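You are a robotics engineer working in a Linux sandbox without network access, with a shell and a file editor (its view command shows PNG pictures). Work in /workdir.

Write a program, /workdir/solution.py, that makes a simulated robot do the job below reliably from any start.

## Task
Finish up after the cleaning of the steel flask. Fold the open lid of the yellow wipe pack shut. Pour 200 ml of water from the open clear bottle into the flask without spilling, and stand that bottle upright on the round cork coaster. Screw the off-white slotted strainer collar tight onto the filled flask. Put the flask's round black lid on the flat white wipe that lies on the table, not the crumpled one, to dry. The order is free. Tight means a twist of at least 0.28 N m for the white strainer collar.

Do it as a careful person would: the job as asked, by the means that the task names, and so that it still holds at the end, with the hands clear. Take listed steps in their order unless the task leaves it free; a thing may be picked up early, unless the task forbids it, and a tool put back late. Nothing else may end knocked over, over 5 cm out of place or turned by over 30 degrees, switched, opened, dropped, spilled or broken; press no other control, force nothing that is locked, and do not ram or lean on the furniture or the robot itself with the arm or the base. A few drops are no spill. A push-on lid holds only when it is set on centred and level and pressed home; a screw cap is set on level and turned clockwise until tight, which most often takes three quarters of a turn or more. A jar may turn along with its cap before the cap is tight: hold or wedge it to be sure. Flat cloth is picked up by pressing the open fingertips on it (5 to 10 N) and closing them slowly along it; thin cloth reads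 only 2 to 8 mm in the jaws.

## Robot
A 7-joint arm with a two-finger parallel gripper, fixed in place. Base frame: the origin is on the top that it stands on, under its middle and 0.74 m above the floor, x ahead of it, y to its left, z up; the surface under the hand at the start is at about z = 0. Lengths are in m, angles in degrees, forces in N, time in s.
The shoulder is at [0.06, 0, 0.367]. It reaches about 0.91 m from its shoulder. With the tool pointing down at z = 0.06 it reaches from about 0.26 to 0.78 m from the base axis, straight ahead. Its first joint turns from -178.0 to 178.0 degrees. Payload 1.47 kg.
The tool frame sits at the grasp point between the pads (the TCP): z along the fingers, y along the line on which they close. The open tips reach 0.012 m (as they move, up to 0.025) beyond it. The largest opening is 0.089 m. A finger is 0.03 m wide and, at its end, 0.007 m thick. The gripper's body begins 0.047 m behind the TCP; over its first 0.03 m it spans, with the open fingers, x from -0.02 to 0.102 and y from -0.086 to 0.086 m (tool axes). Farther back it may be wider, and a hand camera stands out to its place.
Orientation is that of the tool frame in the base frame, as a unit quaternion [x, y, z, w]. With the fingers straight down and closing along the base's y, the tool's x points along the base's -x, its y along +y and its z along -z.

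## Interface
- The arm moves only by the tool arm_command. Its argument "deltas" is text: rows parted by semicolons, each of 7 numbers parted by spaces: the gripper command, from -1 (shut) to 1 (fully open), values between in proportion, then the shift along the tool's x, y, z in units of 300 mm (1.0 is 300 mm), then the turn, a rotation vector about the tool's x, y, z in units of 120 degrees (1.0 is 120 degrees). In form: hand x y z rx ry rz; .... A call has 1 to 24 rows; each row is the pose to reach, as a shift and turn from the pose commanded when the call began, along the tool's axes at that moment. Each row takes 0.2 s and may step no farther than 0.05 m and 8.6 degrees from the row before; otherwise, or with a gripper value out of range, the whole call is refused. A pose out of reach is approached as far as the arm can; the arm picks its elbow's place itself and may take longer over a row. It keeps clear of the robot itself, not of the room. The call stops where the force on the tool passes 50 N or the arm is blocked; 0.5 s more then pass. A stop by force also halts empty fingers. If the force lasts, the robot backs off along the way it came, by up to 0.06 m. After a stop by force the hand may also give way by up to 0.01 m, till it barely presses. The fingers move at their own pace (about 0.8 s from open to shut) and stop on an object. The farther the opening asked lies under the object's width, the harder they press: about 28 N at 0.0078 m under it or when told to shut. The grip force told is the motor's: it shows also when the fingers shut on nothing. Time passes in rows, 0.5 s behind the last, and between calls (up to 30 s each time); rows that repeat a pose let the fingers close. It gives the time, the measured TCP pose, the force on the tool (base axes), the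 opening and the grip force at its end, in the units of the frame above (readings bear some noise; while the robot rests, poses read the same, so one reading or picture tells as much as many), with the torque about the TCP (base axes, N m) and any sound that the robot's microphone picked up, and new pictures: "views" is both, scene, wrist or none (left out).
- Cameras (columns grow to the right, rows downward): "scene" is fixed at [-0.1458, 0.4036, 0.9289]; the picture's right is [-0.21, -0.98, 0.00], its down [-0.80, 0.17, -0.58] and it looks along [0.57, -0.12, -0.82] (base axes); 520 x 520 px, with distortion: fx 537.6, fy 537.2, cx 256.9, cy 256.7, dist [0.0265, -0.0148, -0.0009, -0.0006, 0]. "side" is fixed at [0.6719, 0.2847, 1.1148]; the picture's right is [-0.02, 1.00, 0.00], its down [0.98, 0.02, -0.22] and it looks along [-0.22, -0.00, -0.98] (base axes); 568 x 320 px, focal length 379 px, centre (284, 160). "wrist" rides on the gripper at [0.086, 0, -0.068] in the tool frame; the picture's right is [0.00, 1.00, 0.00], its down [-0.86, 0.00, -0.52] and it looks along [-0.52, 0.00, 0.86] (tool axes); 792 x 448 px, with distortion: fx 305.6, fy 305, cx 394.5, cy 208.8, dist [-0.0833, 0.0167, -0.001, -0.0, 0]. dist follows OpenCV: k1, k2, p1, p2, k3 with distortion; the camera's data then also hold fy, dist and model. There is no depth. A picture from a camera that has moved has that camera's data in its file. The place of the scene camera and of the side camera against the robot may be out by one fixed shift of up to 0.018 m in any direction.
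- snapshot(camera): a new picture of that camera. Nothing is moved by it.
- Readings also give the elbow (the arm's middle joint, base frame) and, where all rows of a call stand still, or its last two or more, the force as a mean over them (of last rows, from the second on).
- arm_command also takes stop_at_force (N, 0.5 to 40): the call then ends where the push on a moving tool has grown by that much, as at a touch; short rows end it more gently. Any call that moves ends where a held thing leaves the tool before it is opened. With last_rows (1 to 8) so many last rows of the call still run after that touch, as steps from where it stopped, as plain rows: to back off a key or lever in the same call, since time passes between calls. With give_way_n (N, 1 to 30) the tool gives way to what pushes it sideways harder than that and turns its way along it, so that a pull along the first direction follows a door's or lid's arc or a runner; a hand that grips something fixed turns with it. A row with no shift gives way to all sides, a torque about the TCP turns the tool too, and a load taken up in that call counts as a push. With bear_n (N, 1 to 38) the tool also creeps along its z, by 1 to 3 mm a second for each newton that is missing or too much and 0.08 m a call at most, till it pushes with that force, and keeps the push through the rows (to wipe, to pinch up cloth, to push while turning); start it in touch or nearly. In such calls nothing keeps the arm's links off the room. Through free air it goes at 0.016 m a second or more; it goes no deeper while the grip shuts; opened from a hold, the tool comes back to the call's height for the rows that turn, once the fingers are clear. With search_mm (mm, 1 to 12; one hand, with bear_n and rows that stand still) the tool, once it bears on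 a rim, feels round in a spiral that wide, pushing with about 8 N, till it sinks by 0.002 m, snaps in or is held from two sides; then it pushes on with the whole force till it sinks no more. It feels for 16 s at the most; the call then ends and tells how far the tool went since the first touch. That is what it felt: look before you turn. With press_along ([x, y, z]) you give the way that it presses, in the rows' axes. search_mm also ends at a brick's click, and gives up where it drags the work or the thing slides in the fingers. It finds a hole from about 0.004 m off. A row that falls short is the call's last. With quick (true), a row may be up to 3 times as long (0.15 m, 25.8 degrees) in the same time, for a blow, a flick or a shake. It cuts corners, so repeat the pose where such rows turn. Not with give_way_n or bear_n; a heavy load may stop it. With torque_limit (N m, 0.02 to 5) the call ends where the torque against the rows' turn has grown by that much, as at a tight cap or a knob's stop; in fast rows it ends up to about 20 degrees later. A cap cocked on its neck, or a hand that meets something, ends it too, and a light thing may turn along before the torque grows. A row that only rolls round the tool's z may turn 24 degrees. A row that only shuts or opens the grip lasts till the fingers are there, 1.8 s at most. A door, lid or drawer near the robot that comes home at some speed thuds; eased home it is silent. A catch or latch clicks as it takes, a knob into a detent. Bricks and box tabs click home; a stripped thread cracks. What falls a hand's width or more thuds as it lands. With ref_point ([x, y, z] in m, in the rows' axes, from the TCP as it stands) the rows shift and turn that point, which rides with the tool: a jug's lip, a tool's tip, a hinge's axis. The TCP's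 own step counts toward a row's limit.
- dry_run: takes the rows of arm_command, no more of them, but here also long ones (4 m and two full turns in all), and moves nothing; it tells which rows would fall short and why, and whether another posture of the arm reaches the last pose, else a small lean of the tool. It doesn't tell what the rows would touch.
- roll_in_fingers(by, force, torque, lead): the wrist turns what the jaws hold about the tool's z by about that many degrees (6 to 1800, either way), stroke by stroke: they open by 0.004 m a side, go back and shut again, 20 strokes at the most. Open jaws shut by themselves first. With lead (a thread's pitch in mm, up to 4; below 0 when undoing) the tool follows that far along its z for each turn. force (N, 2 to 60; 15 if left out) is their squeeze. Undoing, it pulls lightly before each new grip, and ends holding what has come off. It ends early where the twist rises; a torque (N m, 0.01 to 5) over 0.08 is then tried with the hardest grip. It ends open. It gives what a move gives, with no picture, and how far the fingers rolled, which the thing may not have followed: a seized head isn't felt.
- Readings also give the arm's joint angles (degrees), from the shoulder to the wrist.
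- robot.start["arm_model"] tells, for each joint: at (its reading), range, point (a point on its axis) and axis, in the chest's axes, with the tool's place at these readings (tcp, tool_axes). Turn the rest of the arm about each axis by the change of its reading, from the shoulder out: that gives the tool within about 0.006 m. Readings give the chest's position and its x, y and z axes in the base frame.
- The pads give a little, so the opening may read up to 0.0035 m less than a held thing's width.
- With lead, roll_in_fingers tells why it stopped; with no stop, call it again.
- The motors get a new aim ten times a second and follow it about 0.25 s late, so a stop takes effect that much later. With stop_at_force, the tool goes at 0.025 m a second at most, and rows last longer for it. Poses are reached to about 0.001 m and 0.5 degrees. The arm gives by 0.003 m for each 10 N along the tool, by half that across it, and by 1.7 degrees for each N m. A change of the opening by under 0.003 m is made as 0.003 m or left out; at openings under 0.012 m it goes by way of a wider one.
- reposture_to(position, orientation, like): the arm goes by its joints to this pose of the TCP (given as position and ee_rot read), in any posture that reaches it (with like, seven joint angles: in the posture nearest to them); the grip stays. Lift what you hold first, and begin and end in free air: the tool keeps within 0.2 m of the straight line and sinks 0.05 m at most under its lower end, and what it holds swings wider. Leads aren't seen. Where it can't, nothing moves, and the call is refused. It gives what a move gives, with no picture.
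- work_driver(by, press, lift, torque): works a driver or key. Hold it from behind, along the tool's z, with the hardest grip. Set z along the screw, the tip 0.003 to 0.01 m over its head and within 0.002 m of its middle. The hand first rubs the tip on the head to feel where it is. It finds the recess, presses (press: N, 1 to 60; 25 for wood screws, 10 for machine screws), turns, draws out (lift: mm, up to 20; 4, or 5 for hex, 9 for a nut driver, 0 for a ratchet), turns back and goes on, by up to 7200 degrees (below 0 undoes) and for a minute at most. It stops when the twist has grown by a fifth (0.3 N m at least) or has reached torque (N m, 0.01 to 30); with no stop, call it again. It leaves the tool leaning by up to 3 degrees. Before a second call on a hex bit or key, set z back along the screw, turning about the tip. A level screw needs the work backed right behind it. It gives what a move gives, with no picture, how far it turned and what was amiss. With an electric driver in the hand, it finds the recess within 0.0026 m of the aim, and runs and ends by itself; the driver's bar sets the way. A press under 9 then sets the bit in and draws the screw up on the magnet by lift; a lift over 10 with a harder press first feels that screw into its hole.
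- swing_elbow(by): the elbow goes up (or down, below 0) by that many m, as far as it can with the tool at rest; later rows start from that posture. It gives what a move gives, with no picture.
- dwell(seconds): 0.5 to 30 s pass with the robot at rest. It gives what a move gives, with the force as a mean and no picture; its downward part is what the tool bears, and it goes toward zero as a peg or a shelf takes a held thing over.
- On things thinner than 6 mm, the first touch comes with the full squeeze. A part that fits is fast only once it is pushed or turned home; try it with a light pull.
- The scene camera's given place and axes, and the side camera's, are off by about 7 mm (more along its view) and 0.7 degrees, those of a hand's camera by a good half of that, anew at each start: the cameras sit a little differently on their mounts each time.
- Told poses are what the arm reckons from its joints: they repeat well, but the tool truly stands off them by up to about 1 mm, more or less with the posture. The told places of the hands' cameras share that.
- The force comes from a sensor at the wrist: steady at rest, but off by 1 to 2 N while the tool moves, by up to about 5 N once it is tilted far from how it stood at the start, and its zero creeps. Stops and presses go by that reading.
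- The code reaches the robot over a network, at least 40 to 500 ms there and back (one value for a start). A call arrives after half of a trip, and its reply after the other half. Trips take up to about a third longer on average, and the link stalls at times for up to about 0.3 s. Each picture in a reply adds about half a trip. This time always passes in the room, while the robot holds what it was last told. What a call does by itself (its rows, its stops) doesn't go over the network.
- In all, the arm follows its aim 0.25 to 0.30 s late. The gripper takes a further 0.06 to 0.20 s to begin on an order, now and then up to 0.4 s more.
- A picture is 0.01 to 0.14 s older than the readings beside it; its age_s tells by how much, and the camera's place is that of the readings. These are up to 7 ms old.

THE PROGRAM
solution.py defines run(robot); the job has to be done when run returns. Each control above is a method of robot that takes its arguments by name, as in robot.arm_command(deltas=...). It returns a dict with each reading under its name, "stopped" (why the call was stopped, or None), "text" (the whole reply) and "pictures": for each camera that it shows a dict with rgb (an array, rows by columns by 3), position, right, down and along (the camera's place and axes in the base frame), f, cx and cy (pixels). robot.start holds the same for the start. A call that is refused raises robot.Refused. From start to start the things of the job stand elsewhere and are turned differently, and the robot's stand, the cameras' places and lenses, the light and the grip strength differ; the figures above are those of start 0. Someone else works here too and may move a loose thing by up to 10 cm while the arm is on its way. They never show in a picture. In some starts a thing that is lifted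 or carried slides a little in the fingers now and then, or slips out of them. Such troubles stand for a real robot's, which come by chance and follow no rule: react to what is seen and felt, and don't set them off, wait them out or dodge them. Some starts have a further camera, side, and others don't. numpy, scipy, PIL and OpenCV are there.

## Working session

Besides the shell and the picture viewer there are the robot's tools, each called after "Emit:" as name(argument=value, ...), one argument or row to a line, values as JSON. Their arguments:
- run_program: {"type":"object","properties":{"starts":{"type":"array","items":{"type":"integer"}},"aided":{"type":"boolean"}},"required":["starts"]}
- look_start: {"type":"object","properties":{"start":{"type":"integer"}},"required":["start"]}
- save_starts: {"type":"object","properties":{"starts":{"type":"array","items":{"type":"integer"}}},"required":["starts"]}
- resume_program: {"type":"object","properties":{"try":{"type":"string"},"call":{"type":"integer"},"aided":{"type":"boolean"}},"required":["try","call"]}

Start 0 reads:
t: 0.0
position: [0.3933, 0.244, 0.5503]
ee_rot: [0.0, 1.0, 0.0, 0.0]
contact_force: [0.0, 0.0, 0.0]
wrist_torque: [0.0, 0.0, 0.0]
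width: 0.0888
finger_force: 0.1
joint angles: [31.9, -7.9, 3.8, 88.4, 0.5, 99.5, -144.2]
elbow: [0.0679, 0.009, 0.664]
chest position: [-0.0001, 0.0001, 0.3672]
chest axes: [[1.0, 0.0, 0.0], [0.0, 1.0, 0.0], [0.0, 0.0, 1.0]]
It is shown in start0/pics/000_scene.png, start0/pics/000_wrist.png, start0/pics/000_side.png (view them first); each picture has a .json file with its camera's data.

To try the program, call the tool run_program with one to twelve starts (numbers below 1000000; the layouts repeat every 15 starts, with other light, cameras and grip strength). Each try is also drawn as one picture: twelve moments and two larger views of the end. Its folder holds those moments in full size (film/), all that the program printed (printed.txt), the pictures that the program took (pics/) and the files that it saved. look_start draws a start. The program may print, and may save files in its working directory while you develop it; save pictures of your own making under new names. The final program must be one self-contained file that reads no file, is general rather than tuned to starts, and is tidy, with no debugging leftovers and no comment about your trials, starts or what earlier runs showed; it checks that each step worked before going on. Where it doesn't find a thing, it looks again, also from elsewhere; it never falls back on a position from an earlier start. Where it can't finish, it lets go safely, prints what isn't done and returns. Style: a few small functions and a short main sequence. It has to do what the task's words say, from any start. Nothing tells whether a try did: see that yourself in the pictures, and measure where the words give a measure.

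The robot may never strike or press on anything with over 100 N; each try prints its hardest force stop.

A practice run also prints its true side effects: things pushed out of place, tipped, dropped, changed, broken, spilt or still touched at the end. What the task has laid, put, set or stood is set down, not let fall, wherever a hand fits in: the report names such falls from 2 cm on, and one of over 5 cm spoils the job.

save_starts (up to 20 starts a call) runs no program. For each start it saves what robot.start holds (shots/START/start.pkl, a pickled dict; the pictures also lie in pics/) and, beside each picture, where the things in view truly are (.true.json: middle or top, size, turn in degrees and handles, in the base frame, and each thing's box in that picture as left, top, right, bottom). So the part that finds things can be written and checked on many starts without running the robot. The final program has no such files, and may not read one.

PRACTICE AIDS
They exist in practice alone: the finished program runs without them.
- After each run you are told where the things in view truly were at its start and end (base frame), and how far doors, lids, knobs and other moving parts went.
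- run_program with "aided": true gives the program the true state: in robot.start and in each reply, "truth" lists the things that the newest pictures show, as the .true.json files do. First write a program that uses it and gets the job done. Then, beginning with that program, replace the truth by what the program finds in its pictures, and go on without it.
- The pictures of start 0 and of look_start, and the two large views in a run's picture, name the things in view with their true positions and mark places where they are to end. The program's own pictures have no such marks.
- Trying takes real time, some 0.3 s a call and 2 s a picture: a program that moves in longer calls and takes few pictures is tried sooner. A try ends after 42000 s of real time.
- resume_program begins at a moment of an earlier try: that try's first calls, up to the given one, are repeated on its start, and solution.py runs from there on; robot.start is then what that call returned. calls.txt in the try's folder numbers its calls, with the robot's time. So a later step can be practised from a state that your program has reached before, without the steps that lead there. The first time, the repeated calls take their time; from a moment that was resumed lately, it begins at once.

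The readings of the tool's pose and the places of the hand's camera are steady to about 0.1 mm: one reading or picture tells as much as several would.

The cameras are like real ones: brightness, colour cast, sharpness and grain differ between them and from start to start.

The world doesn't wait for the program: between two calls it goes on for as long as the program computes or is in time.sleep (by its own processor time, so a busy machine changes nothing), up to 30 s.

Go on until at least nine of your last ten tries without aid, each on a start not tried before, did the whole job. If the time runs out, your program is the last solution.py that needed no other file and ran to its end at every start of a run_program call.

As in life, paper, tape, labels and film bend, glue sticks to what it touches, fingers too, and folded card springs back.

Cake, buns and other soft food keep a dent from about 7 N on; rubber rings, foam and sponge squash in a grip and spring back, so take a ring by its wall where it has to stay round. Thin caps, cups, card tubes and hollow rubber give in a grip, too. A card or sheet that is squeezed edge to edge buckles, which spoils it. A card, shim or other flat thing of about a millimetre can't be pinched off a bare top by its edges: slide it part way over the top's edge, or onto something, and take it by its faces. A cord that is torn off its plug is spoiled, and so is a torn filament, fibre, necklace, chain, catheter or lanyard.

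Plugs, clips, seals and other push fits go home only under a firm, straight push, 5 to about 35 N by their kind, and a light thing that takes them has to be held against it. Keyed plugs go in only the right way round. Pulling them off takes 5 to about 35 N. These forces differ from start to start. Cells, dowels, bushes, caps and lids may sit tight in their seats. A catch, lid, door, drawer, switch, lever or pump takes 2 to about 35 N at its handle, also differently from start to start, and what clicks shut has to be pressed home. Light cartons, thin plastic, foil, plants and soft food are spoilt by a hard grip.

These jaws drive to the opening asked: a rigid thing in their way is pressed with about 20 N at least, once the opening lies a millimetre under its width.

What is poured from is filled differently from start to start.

```bash
cd /workdir && ls -laR . | head -50 && cat start0/pics/*.json; nproc; free -g; python3 -V; pip list 2>/dev/null
```

```text
.:
total 16
drwxr-xr-x  4 agent agent 4096 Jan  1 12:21 .
drwxr-xr-x 22 root  root  4096 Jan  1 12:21 ..
drwxr-xr-x  2 agent agent 4096 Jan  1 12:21 pics
drwxr-xr-x  3 agent agent 4096 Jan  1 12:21 start0

./pics:
total 8
drwxr-xr-x 2 agent agent 4096 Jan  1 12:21 .
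drwxr-xr-x 4 agent agent 4096 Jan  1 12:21 ..

./start0:
total 12
drwxr-xr-x 3 agent agent 4096 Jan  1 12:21 .
drwxr-xr-x 4 agent agent 4096 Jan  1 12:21 ..
drwxr-xr-x 2 agent agent 4096 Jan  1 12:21 pics

./start0/pics:
total 1220
drwxr-xr-x 2 agent agent   4096 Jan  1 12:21 .
drwxr-xr-x 3 agent agent   4096 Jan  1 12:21 ..
-rw-r--r-- 1 agent agent    280 Jan  1  1970 000_scene.json
-rw-r--r-- 1 agent agent 443417 Jan  1  1970 000_scene.png
-rw-r--r-- 1 agent agent    198 Jan  1  1970 000_side.json
-rw-r--r-- 1 agent agent 311345 Jan  1  1970 000_side.png
-rw-r--r-- 1 agent agent    268 Jan  1  1970 000_wrist.json
-rw-r--r-- 1 agent agent 466637 Jan  1  1970 000_wrist.png
{"position": [-0.1458, 0.4036, 0.9289], "right": [-0.2114, -0.9774, 0.0], "down": [-0.7967, 0.1723, -0.5793], "along": [0.5662, -0.1225, -0.8151], "f": 537.6, "cx": 256.9, "cy": 256.7, "fy": 537.2, "dist": [0.0265, -0.0148, -0.0009, -0.0006, 0], "model": "radial", "age_s": 0.051}{"position": [0.6719, 0.2847, 1.1148], "right": [-0.0158, 0.9999, 0.0], "down": [0.9763, 0.0154, -0.2158], "along": [-0.2158, -0.0034, -0.9764], "f": 378.7, "cx": 284.0, "cy": 160.0, "age_s": 0.052}{"position": [0.3068, 0.2447, 0.6191], "right": [0.0008, 1.0, 0.0006], "down": [0.856, -0.001, 0.5171], "along": [0.5171, 0.0001, -0.856], "f": 305.6, "cx": 394.5, "cy": 208.8, "fy": 305.0, "dist": [-0.0833, 0.0167, -0.001, -0.0, 0], "model": "radial", "age_s": 0.043}2
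               total        used        free      shared  buff/cache   available
Mem:               3           0           3           0           0           3
Swap:              0           0           0
Python 3.13.15
```

View /workdir/start0/pics/000_scene.png

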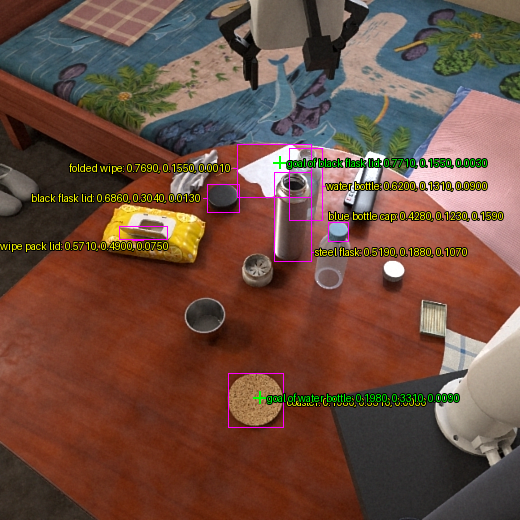

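View /workdir/start0/pics/000_wrist.png

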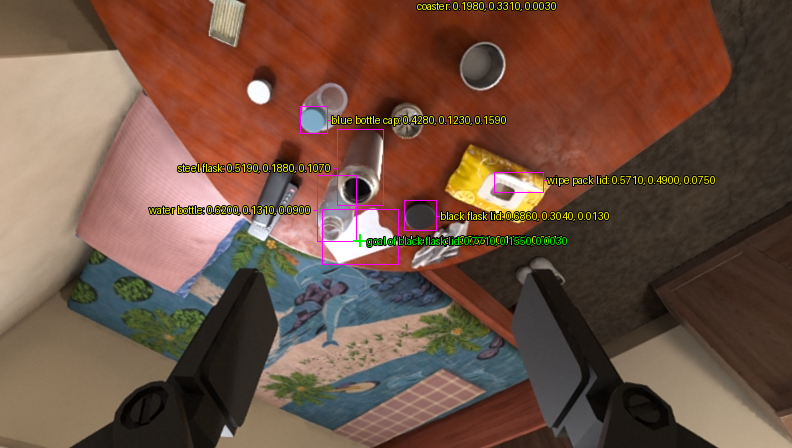

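View /workdir/start0/pics/000_side.png

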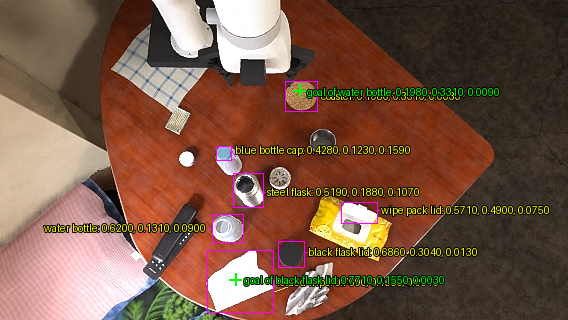

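Emit:
save_starts(
  starts=[0,1,2,3,4,5,6,7,8,9,10,11,12,13,14,15,16,17,18,19],
)

```text
shots/0: start.pkl, pics/000_scene.true.json, pics/000_wrist.true.json, pics/000_side.true.json
shots/1: start.pkl, pics/000_scene.true.json, pics/000_wrist.true.json, pics/000_side.true.json
shots/2: start.pkl, pics/000_scene.true.json, pics/000_wrist.true.json, pics/000_side.true.json
shots/3: start.pkl, pics/000_scene.true.json, pics/000_wrist.true.json, pics/000_side.true.json
shots/4: start.pkl, pics/000_scene.true.json, pics/000_wrist.true.json, pics/000_side.true.json
shots/5: start.pkl, pics/000_scene.true.json, pics/000_wrist.true.json, pics/000_side.true.json
shots/6: start.pkl, pics/000_scene.true.json, pics/000_wrist.true.json, pics/000_side.true.json
shots/7: start.pkl, pics/000_scene.true.json, pics/000_wrist.true.json, pics/000_side.true.json
shots/8: start.pkl, pics/000_scene.true.json, pics/000_wrist.true.json, pics/000_side.true.json
shots/9: start.pkl, pics/000_scene.true.json, pics/000_wrist.true.json, pics/000_side.true.json
shots/10: start.pkl, pics/000_scene.true.json, pics/000_wrist.true.json, pics/000_side.true.json
shots/11: start.pkl, pics/000_scene.true.json, pics/000_wrist.true.json, pics/000_side.true.json
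shots/12: start.pkl, pics/000_scene.true.json, pics/000_wrist.true.json, pics/000_side.true.json
shots/13: start.pkl, pics/000_scene.true.json, pics/000_wrist.true.json, pics/000_side.true.json
shots/14: start.pkl, pics/000_scene.true.json, pics/000_wrist.true.json, pics/000_side.true.json
shots/15: start.pkl, pics/000_scene.true.json, pics/000_wrist.true.json, pics/000_side.true.json
shots/16: start.pkl, pics/000_scene.true.json, pics/000_wrist.true.json, pics/000_side.true.json
shots/17: start.pkl, pics/000_scene.true.json, pics/000_wrist.true.json, pics/000_side.true.json
shots/18: start.pkl, pics/000_scene.true.json, pics/000_wrist.true.json, pics/000_side.true.json
shots/19: start.pkl, pics/000_scene.true.json, pics/000_wrist.true.json, pics/000_side.true.json
```

```bash
cd /workdir; python3 -c "
import numpy, scipy, cv2, PIL
print(numpy.__version__, scipy.__version__, cv2.__version__, PIL.__version__)"; python3 -m pip list 2>/dev/null; ls -R shots | head -40; which gcc g++ cc
```

```text
2.3.5 1.16.1 4.12.0 12.3.0
shots:
0
1
10
11
12
13
14
15
16
17
18
19
2
3
4
5
6
7
8
9

shots/0:
pics
start.pkl

shots/0/pics:
000_scene.json
000_scene.png
000_scene.true.json
000_side.json
000_side.png
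000_side.true.json
000_wrist.json
000_wrist.png
000_wrist.true.json

shots/1:
pics
start.pklwhich: no gcc in (/usr/local/sbin:/usr/local/bin:/usr/sbin:/usr/bin:/sbin:/bin)
which: no g++ in (/usr/local/sbin:/usr/local/bin:/usr/sbin:/usr/bin:/sbin:/bin)
which: no cc in (/usr/local/sbin:/usr/local/bin:/usr/sbin:/usr/bin:/sbin:/bin)
```

```bash
cd /workdir && cat shots/0/pics/*.true.json; echo; python3 -c "
import pickle
d=pickle.load(open('shots/0/start.pkl','rb'))
for k,v in d.items():
    if k=='pictures':
        for c,p in v.items():
            print(c,{kk:(vv if kk!='rgb' else vv.shape) for kk,vv in p.items()})
    else: print(k,':',v)
"; ls shots/*/pics | grep -c side.png
```

```text
{"time_s": 0.0, "things": [{"name": "wipe pack lid", "centre": [0.571, 0.49, 0.075], "handles": [[0.557, 0.495, 0.104]], "moves": "turns", "axis": [-0.39, -0.92, 0.0], "pivot": [0.582, 0.485, 0.049], "now": 115.0, "shut_open": [0.0, 150.0], "box": [119, 226, 167, 239]}, {"name": "water bottle", "centre": [0.62, 0.131, 0.09], "size": [0.069, 0.067, 0.179], "yaw": 135.0, "tilt": 0, "foot_top_z": [0.0, 0.179], "box": [289, 148, 322, 220]}, {"name": "steel flask", "centre": [0.519, 0.188, 0.107], "size": [0.064, 0.064, 0.213], "yaw": -4.0, "tilt": 0, "foot_top_z": [0.0, 0.213], "box": [274, 172, 311, 261]}, {"name": "coaster", "centre": [0.198, 0.331, 0.003], "size": [0.1, 0.1, 0.006], "yaw": 127.0, "tilt": 0, "foot_top_z": [0.0, 0.006], "box": [228, 373, 283, 427]}, {"name": "black flask lid", "centre": [0.686, 0.304, 0.013], "size": [0.073, 0.073, 0.025], "yaw": 135.0, "tilt": 0, "foot_top_z": [0.0, 0.025], "box": [207, 184, 239, 212]}, {"name": "folded wipe", "centre": [0.769, 0.155, 0.001], "corners": [[0.769, 0.065, 0.0], [0.847, 0.098, 0.0], [0.781, 0.254, 0.0], [0.677, 0.202, 0.0]],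 "top_z": 0.001, "own_corners": [[0.769, 0.065, 0.0], [0.677, 0.202, 0.0], [0.734, 0.228, 0.0], [0.77, 0.072, 0.001]], "lies_open": 0.63, "box": [237, 144, 311, 197]}, {"name": "blue bottle cap", "centre": [0.428, 0.123, 0.159], "size": [0.036, 0.036, 0.016], "yaw": 135.0, "tilt": 0, "foot_top_z": [0.151, 0.167], "box": [328, 222, 348, 241]}]}{"time_s": 0.0, "things": [{"name": "wipe pack lid", "centre": [0.571, 0.49, 0.075], "handles": [[0.557, 0.495, 0.104]], "moves": "turns", "axis": [-0.39, -0.92, 0.0], "pivot": [0.582, 0.485, 0.049], "now": 115.0, "shut_open": [0.0, 150.0], "box": [341, 202, 377, 223]}, {"name": "water bottle", "centre": [0.62, 0.131, 0.09], "size": [0.069, 0.067, 0.179], "yaw": 135.0, "tilt": 0, "foot_top_z": [0.0, 0.179], "box": [212, 214, 243, 242]}, {"name": "steel flask", "centre": [0.519, 0.188, 0.107], "size": [0.064, 0.064, 0.213], "yaw": -4.0, "tilt": 0, "foot_top_z": [0.0, 0.213], "box": [233, 173, 263, 207]}, {"name": "coaster", "centre": [0.198, 0.331, 0.003], "size": [0.1, 0.1, 0.006], "yaw": 127.0, "tilt": 0, "foot_top_z": [0.0, 0.006], "box": [285, 81, 317, 111]}, {"name": "black flask lid", "centre": [0.686, 0.304, 0.013], "size": [0.073, 0.073, 0.025], "yaw": 135.0, "tilt": 0, "foot_top_z": [0.0, 0.025], "box": [278, 241, 304, 267]}, {"name": "folded wipe", "centre": [0.769, 0.155, 0.001], "corners": [[0.769, 0.065, 0.0], [0.847, 0.098, 0.0], [0.781, 0.254, 0.0], [0.677, 0.202, 0.0]], "top_z": 0.001, "own_corners": [[0.769, 0.065, 0.0], [0.677, 0.202, 0.0], [0.734, 0.228, 0.0], [0.77, 0.072, 0.001]], "lies_open": 0.63, "box": [207, 250, 273, 312]}, {"name": "blue bottle cap", "centre": [0.428, 0.123, 0.159], "size": [0.036, 0.036, 0.016], "yaw": 135.0, "tilt": 0, "foot_top_z": [0.151, 0.167], "box": [216, 146, 231, 160]}]}{"time_s":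 0.0, "things": [{"name": "wipe pack lid", "centre": [0.571, 0.49, 0.075], "handles": [[0.557, 0.495, 0.104]], "moves": "turns", "axis": [-0.39, -0.92, 0.0], "pivot": [0.582, 0.485, 0.049], "now": 115.0, "shut_open": [0.0, 150.0], "box": [494, 172, 543, 192]}, {"name": "water bottle", "centre": [0.62, 0.131, 0.09], "size": [0.069, 0.067, 0.179], "yaw": 135.0, "tilt": 0, "foot_top_z": [0.0, 0.179], "box": [317, 175, 356, 241]}, {"name": "steel flask", "centre": [0.519, 0.188, 0.107], "size": [0.064, 0.064, 0.213], "yaw": -4.0, "tilt": 0, "foot_top_z": [0.0, 0.213], "box": [337, 129, 383, 205]}, {"name": "coaster", "centre": [0.198, 0.331, 0.003], "size": [0.1, 0.1, 0.006], "yaw": 127.0, "tilt": 0, "foot_top_z": [0.0, 0.006], "box": [417, -47, 481, -8]}, {"name": "black flask lid", "centre": [0.686, 0.304, 0.013], "size": [0.073, 0.073, 0.025], "yaw": 135.0, "tilt": 0, "foot_top_z": [0.0, 0.025], "box": [404, 200, 436, 230]}, {"name": "folded wipe", "centre": [0.769, 0.155, 0.001], "corners": [[0.769, 0.065, 0.0], [0.847, 0.098, 0.0], [0.781, 0.254, 0.0], [0.677, 0.202, 0.0]], "top_z": 0.001, "own_corners": [[0.769, 0.065, 0.0], [0.677, 0.202, 0.0], [0.734, 0.228, 0.0], [0.77, 0.072, 0.001]], "lies_open": 0.63, "box": [322, 209, 398, 264]}, {"name": "blue bottle cap", "centre": [0.428, 0.123, 0.159], "size": [0.036, 0.036, 0.016], "yaw": 135.0, "tilt": 0, "foot_top_z": [0.151, 0.167], "box": [300, 106, 327, 133]}]}
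stopped : None
text : t: 0.0
position: [0.3933, 0.244, 0.5503]
ee_rot: [0.0, 1.0, 0.0, 0.0]
contact_force: [0.0, 0.0, 0.0]
wrist_torque: [0.0, 0.0, 0.0]
width: 0.0888
finger_force: 0.1
joint angles: [31.9, -7.9, 3.8, 88.4, 0.5, 99.5, -144.2]
elbow: [0.0679, 0.009, 0.664]
chest position: [-0.0001, 0.0001, 0.3672]
chest axes: [[1.0, 0.0, 0.0], [0.0, 1.0, 0.0], [0.0, 0.0, 1.0]]
t : 0.0
position : [0.3933, 0.244, 0.5503]
ee_rot : [0.0, 1.0, 0.0, 0.0]
contact_force : [0.0, 0.0, 0.0]
wrist_torque : [0.0, 0.0, 0.0]
width : 0.0888
finger_force : 0.1
joint angles : [31.9, -7.9, 3.8, 88.4, 0.5, 99.5, -144.2]
elbow : [0.0679, 0.009, 0.664]
chest position : [-0.0001, 0.0001, 0.3672]
chest axes : [[1.0, 0.0, 0.0], [0.0, 1.0, 0.0], [0.0, 0.0, 1.0]]
scene {'position': array([-0.1458,  0.4036,  0.9289]), 'right': array([-0.2114, -0.9774,  0.    ]), 'down': array([-0.7967,  0.1723, -0.5793]), 'along': array([ 0.5662, -0.1225, -0.8151]), 'f': 537.6, 'cx': 256.9, 'cy': 256.7, 'fy': 537.2, 'dist': array([ 0.0265, -0.0148, -0.0009, -0.0006,  0.    ]), 'model': 'radial', 'age_s': 0.051, 'rgb': (520, 520, 3)}
wrist {'position': array([0.3068, 0.2447, 0.6191]), 'right': array([8.e-04, 1.e+00, 6.e-04]), 'down': array([ 0.856 , -0.001 ,  0.5171]), 'along': array([ 5.171e-01,  1.000e-04, -8.560e-01]), 'f': 305.6, 'cx': 394.5, 'cy': 208.8, 'fy': 305.0, 'dist': array([-0.0833,  0.0167, -0.001 , -0.    ,  0.    ]), 'model': 'radial', 'age_s': 0.043, 'rgb': (448, 792, 3)}
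side {'position': array([0.6719, 0.2847, 1.1148]), 'right': array([-0.0158,  0.9999,  0.    ]), 'down': array([ 0.9763,  0.0154, -0.2158]), 'along': array([-0.2158, -0.0034, -0.9764]), 'f': 378.7, 'cx': 284.0, 'cy': 160.0, 'age_s': 0.052, 'rgb': (320, 568, 3)}
arm_model : {'at': [31.9, -7.89, 3.8, 88.39, 0.54, 99.49, -144.25], 'range': [[-175.0, 175.0], [-116.0, 118.0], [-175.0, 175.0], [-3.0, 181.0], [-175.0, 175.0], [-95.0, 178.0], [-175.0, 175.0]], 'point': [[0.06, 0.0, 0.0], [0.06, 0.0, 0.0], [0.0259, -0.0212, 0.2903], [0.0681, 0.0091, 0.2975], [0.3315, 0.1996, 0.4303], [0.3315, 0.1996, 0.4303], [0.3932, 0.244, 0.3333]], 'axis': [[0.0, 0.0, 1.0], [-0.5284, 0.849, 0.0], [-0.1165, -0.0725, 0.9905], [-0.5829, 0.8125, -0.0091], [0.8006, 0.5762, 0.1647], [-0.5842, 0.8116, 0.0002], [-0.0003, 0.0001, -1.0]], 'slides': [False, False, False, False, False, False, False], 'tcp': [0.3931, 0.244, 0.1835], 'tool_axes': [[-1.0, 0.0002, 0.0003], [0.0002, 1.0, 0.0001], [-0.0003, 0.0001, -1.0]]}
20
```

```bash
cd /workdir && mkdir -p v && python3 -c "
import pickle, numpy as np, cv2
from PIL import Image
for cam in ['scene','wrist','side']:
  ims=[]
  for s in range(20):
    d=pickle.load(open(f'shots/{s}/start.pkl','rb'))
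    P=d['pictures'] if 'pictures' in d else d
    if cam in P:
        im=P[cam]['rgb'].copy()
        cv2.putText(im,str(s),(5,25),0,0.9,(255,255,0),2)
        ims.append(im)
        if cam!='wrist': print(s,cam,im.shape,P[cam]['position'],P[cam]['along'],P[cam]['f'])
        else: print(s,d['position'],d['joint angles'],im.shape,P[cam]['f'])
  n=6 if cam!='wrist' else 6
  cols=3 if cam!='wrist' else 2
  for k in range(0,len(ims),n):
    g=ims[k:k+n]
    while len(g)<n: g.append(np.zeros_like(g[0]))
    Image.fromarray(np.vstack([np.hstack(g[i:i+cols]) for i in range(0,n,cols)])).save(f'v/{cam}_{k}.png')
"; ls v
```

```text
0 scene (520, 520, 3) [-0.1458  0.4036  0.9289] [ 0.5662 -0.1225 -0.8151] 537.6
1 scene (520, 520, 3) [ 1.0008 -0.2207  0.9553] [-0.6068  0.5426 -0.5808] 536.5
2 scene (520, 520, 3) [0.8027 0.4197 1.2715] [-0.2544 -0.542  -0.801 ] 480.6
3 scene (520, 520, 3) [ 1.075  -0.0145  0.7189] [-0.6764  0.3572 -0.644 ] 467.9
4 scene (520, 520, 3) [0.6002 0.8993 0.8232] [-0.2604 -0.6623 -0.7026] 429.2
5 scene (520, 520, 3) [0.0623 0.9551 0.7593] [ 0.2128 -0.7577 -0.6169] 387.5
6 scene (520, 520, 3) [1.1935 0.11   1.0113] [-0.7552  0.1948 -0.6258] 540.6
7 scene (520, 520, 3) [ 0.5291 -0.6287  1.2087] [ 0.0374  0.5706 -0.8204] 502.0
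8 scene (520, 520, 3) [1.1535 0.1399 1.1249] [-0.6544  0.1209 -0.7464] 581.6
9 scene (520, 520, 3) [ 0.2521 -0.9064  1.0851] [ 0.2838  0.6501 -0.7048] 633.3
10 scene (520, 520, 3) [0.7005 0.7509 1.1997] [-0.2022 -0.5095 -0.8364] 510.2
11 scene (520, 520, 3) [1.1104 0.3557 0.8005] [-0.7288 -0.1789 -0.6609] 504.3
12 scene (520, 520, 3) [0.4169 0.9187 0.7715] [-0.048  -0.7176 -0.6948] 442.6
13 scene (520, 520, 3) [-0.2238  1.1634  0.9018] [ 0.3657 -0.7643 -0.5311] 573.7
14 scene (520, 520, 3) [0.9645 0.6418 0.8372] [-0.523  -0.4804 -0.704 ] 532.8
15 scene (520, 520, 3) [0.8311 0.8337 0.7469] [-0.4153 -0.6852 -0.5983] 520.7
16 scene (520, 520, 3) [ 0.6002 -0.2624  1.1897] [-0.2306  0.5471 -0.8047] 525.8
17 scene (520, 520, 3) [ 0.2477 -0.8199  1.0182] [ 0.2428  0.7408 -0.6263] 492.9
18 scene (520, 520, 3) [-0.0551  0.8732  0.7382] [ 0.4424 -0.6414 -0.6268] 523.7
19 scene (520, 520, 3) [-0.1909  0.4893  0.9602] [ 0.5271 -0.2532 -0.8112] 457.8
0 [0.3933, 0.244, 0.5503] [31.9, -7.9, 3.8, 88.4, 0.5, 99.5, -144.2] (448, 792, 3) 305.6
1 [0.2444, 0.2073, 0.6936] [35.6, -13.3, 8.6, 63.9, 2.5, 129.3, -134.5] (448, 792, 3) 305.6
2 [0.2143, -0.2379, 0.6936] [-50.7, -12.1, -4.4, 62.9, -1.2, 129.1, 124.2] (448, 792, 3) 305.6
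3 [0.3079, 0.3517, 0.4747] [48.5, -8.7, 5.7, 102.1, 0.9, 86.6, -125.9] (448, 792, 3) 305.6
4 [0.3025, 0.3518, 0.4787] [48.3, -9.2, 6.4, 101.8, 1.0, 87.3, -125.4] (448, 792, 3) 305.6
5 [0.3887, -0.0535, 0.5139] [-88.3, -47.1, 43.1, 107.8, 31.7, 107.6, 134.8] (448, 792, 3) 305.6
6 [0.3195, 0.024, 0.694] [83.5, -27.0, -36.7, 64.7, -22.6, 135.2, -146.4] (448, 792, 3) 305.6
7 [0.3187, 0.0311, 0.6939] [84.1, -26.6, -36.5, 64.7, -22.3, 135.0, -145.5] (448, 792, 3) 305.6
8 [0.3204, -0.0119, 0.6937] [88.1, -31.2, -37.6, 63.6, -28.4, 138.5, -147.2] (448, 792, 3) 305.6
9 [0.3201, -0.0059, 0.6935] [81.5, -28.5, -37.2, 64.5, -24.7, 136.3, -150.6] (448, 792, 3) 305.6
10 [0.2969, 0.12, 0.6943] [73.3, -18.5, -27.1, 65.3, -11.1, 130.7, -140.0] (448, 792, 3) 305.6
11 [0.3876, 0.0843, 0.5398] [71.8, -32.2, -36.4, 103.1, -18.9, 102.9, -144.5] (448, 792, 3) 305.6
12 [0.3536, 0.0921, 0.4523] [69.6, -43.1, -33.5, 125.0, -22.2, 92.6, -137.4] (448, 792, 3) 305.6
13 [0.3664, 0.112, 0.5193] [73.7, -34.9, -33.6, 109.2, -18.8, 100.4, -138.4] (448, 792, 3) 305.6
14 [0.3809, 0.0912, 0.4731] [72.6, -38.2, -37.3, 117.5, -22.1, 94.2, -140.1] (448, 792, 3) 305.6
15 [0.3768, 0.1816, 0.5367] [71.8, -22.1, -30.5, 100.2, -11.3, 98.8, -138.7] (448, 792, 3) 305.6
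16 [0.1534, 0.2811, 0.6935] [63.0, -9.6, 6.4, 60.5, 1.4, 129.1, -109.8] (448, 792, 3) 305.6
17 [0.2791, -0.1569, 0.6942] [-45.5, -14.6, 6.3, 65.1, 2.1, 129.4, 141.9] (448, 792, 3) 305.6
18 [0.2545, 0.3866, 0.5451] [56.3, -4.5, 6.6, 85.7, 0.5, 98.7, -117.1] (448, 792, 3) 305.6
19 [0.3942, -0.0787, 0.5193] [-40.4, -24.9, 19.2, 107.6, 8.0, 96.1, 158.0] (448, 792, 3) 305.6
0 side (320, 568, 3) [0.6719 0.2847 1.1148] [-0.2158 -0.0034 -0.9764] 378.7
1 side (320, 568, 3) [0.4267 0.4167 1.3634] [ 0.1361 -0.2316 -0.9632] 439.6
2 side (320, 568, 3) [ 0.7108 -0.3225  1.762 ] [-0.1142  0.1794 -0.9771] 439.6
3 side (320, 568, 3) [0.8126 0.0641 1.3658] [-0.2491  0.1897 -0.9497] 439.6
4 side (320, 568, 3) [0.3599 0.0873 1.1324] [-0.0525  0.1526 -0.9869] 417.3
5 side (320, 568, 3) [0.7771 0.241  1.4746] [-0.2849 -0.0286 -0.9581] 439.6
6 side (320, 568, 3) [0.3463 0.2825 1.4043] [ 0.1423 -0.0125 -0.9897] 305.7
7 side (320, 568, 3) [ 0.6058 -0.2146  1.7425] [-0.0171  0.1036 -0.9945] 439.6
8 side (320, 568, 3) [0.5191 0.304  1.4159] [ 0.0209 -0.0906 -0.9957] 439.6
9 side (320, 568, 3) [ 0.524  -0.1527  1.4316] [ 0.0467 -0.1715 -0.9841] 439.6
10 side (320, 568, 3) [0.5775 0.0023 1.3581] [-0.1051  0.1926 -0.9756] 439.6
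11 side (320, 568, 3) [0.4841 0.0873 1.1664] [-0.0997  0.1114 -0.9888] 338.0
12 side (320, 568, 3) [0.7354 0.1542 1.3958] [-0.2399  0.1248 -0.9627] 420.8
13 side (320, 568, 3) [0.5047 0.2894 1.1667] [-0.1751 -0.126  -0.9765] 306.8
14 side (320, 568, 3) [0.6763 0.2034 1.1072] [-0.2534  0.0937 -0.9628] 267.9
15 side (320, 568, 3) [0.6411 0.146  1.4695] [-0.1645  0.1072 -0.9805] 439.6
16 side (320, 568, 3) [0.5694 0.2542 1.7177] [-0.1203 -0.0378 -0.992 ] 439.6
17 side (320, 568, 3) [ 0.4907 -0.2788  1.4244] [ 0.087   0.1409 -0.9862] 382.3
18 side (320, 568, 3) [0.5639 0.2518 1.1453] [-0.1213  0.0792 -0.9895] 301.3
19 side (320, 568, 3) [0.3556 0.1307 1.1638] [-0.0538  0.1016 -0.9934] 386.9
scene_0.png
scene_12.png
scene_18.png
scene_6.png
side_0.png
side_12.png
side_18.png
side_6.png
wrist_0.png
wrist_12.png
wrist_18.png
wrist_6.png
```

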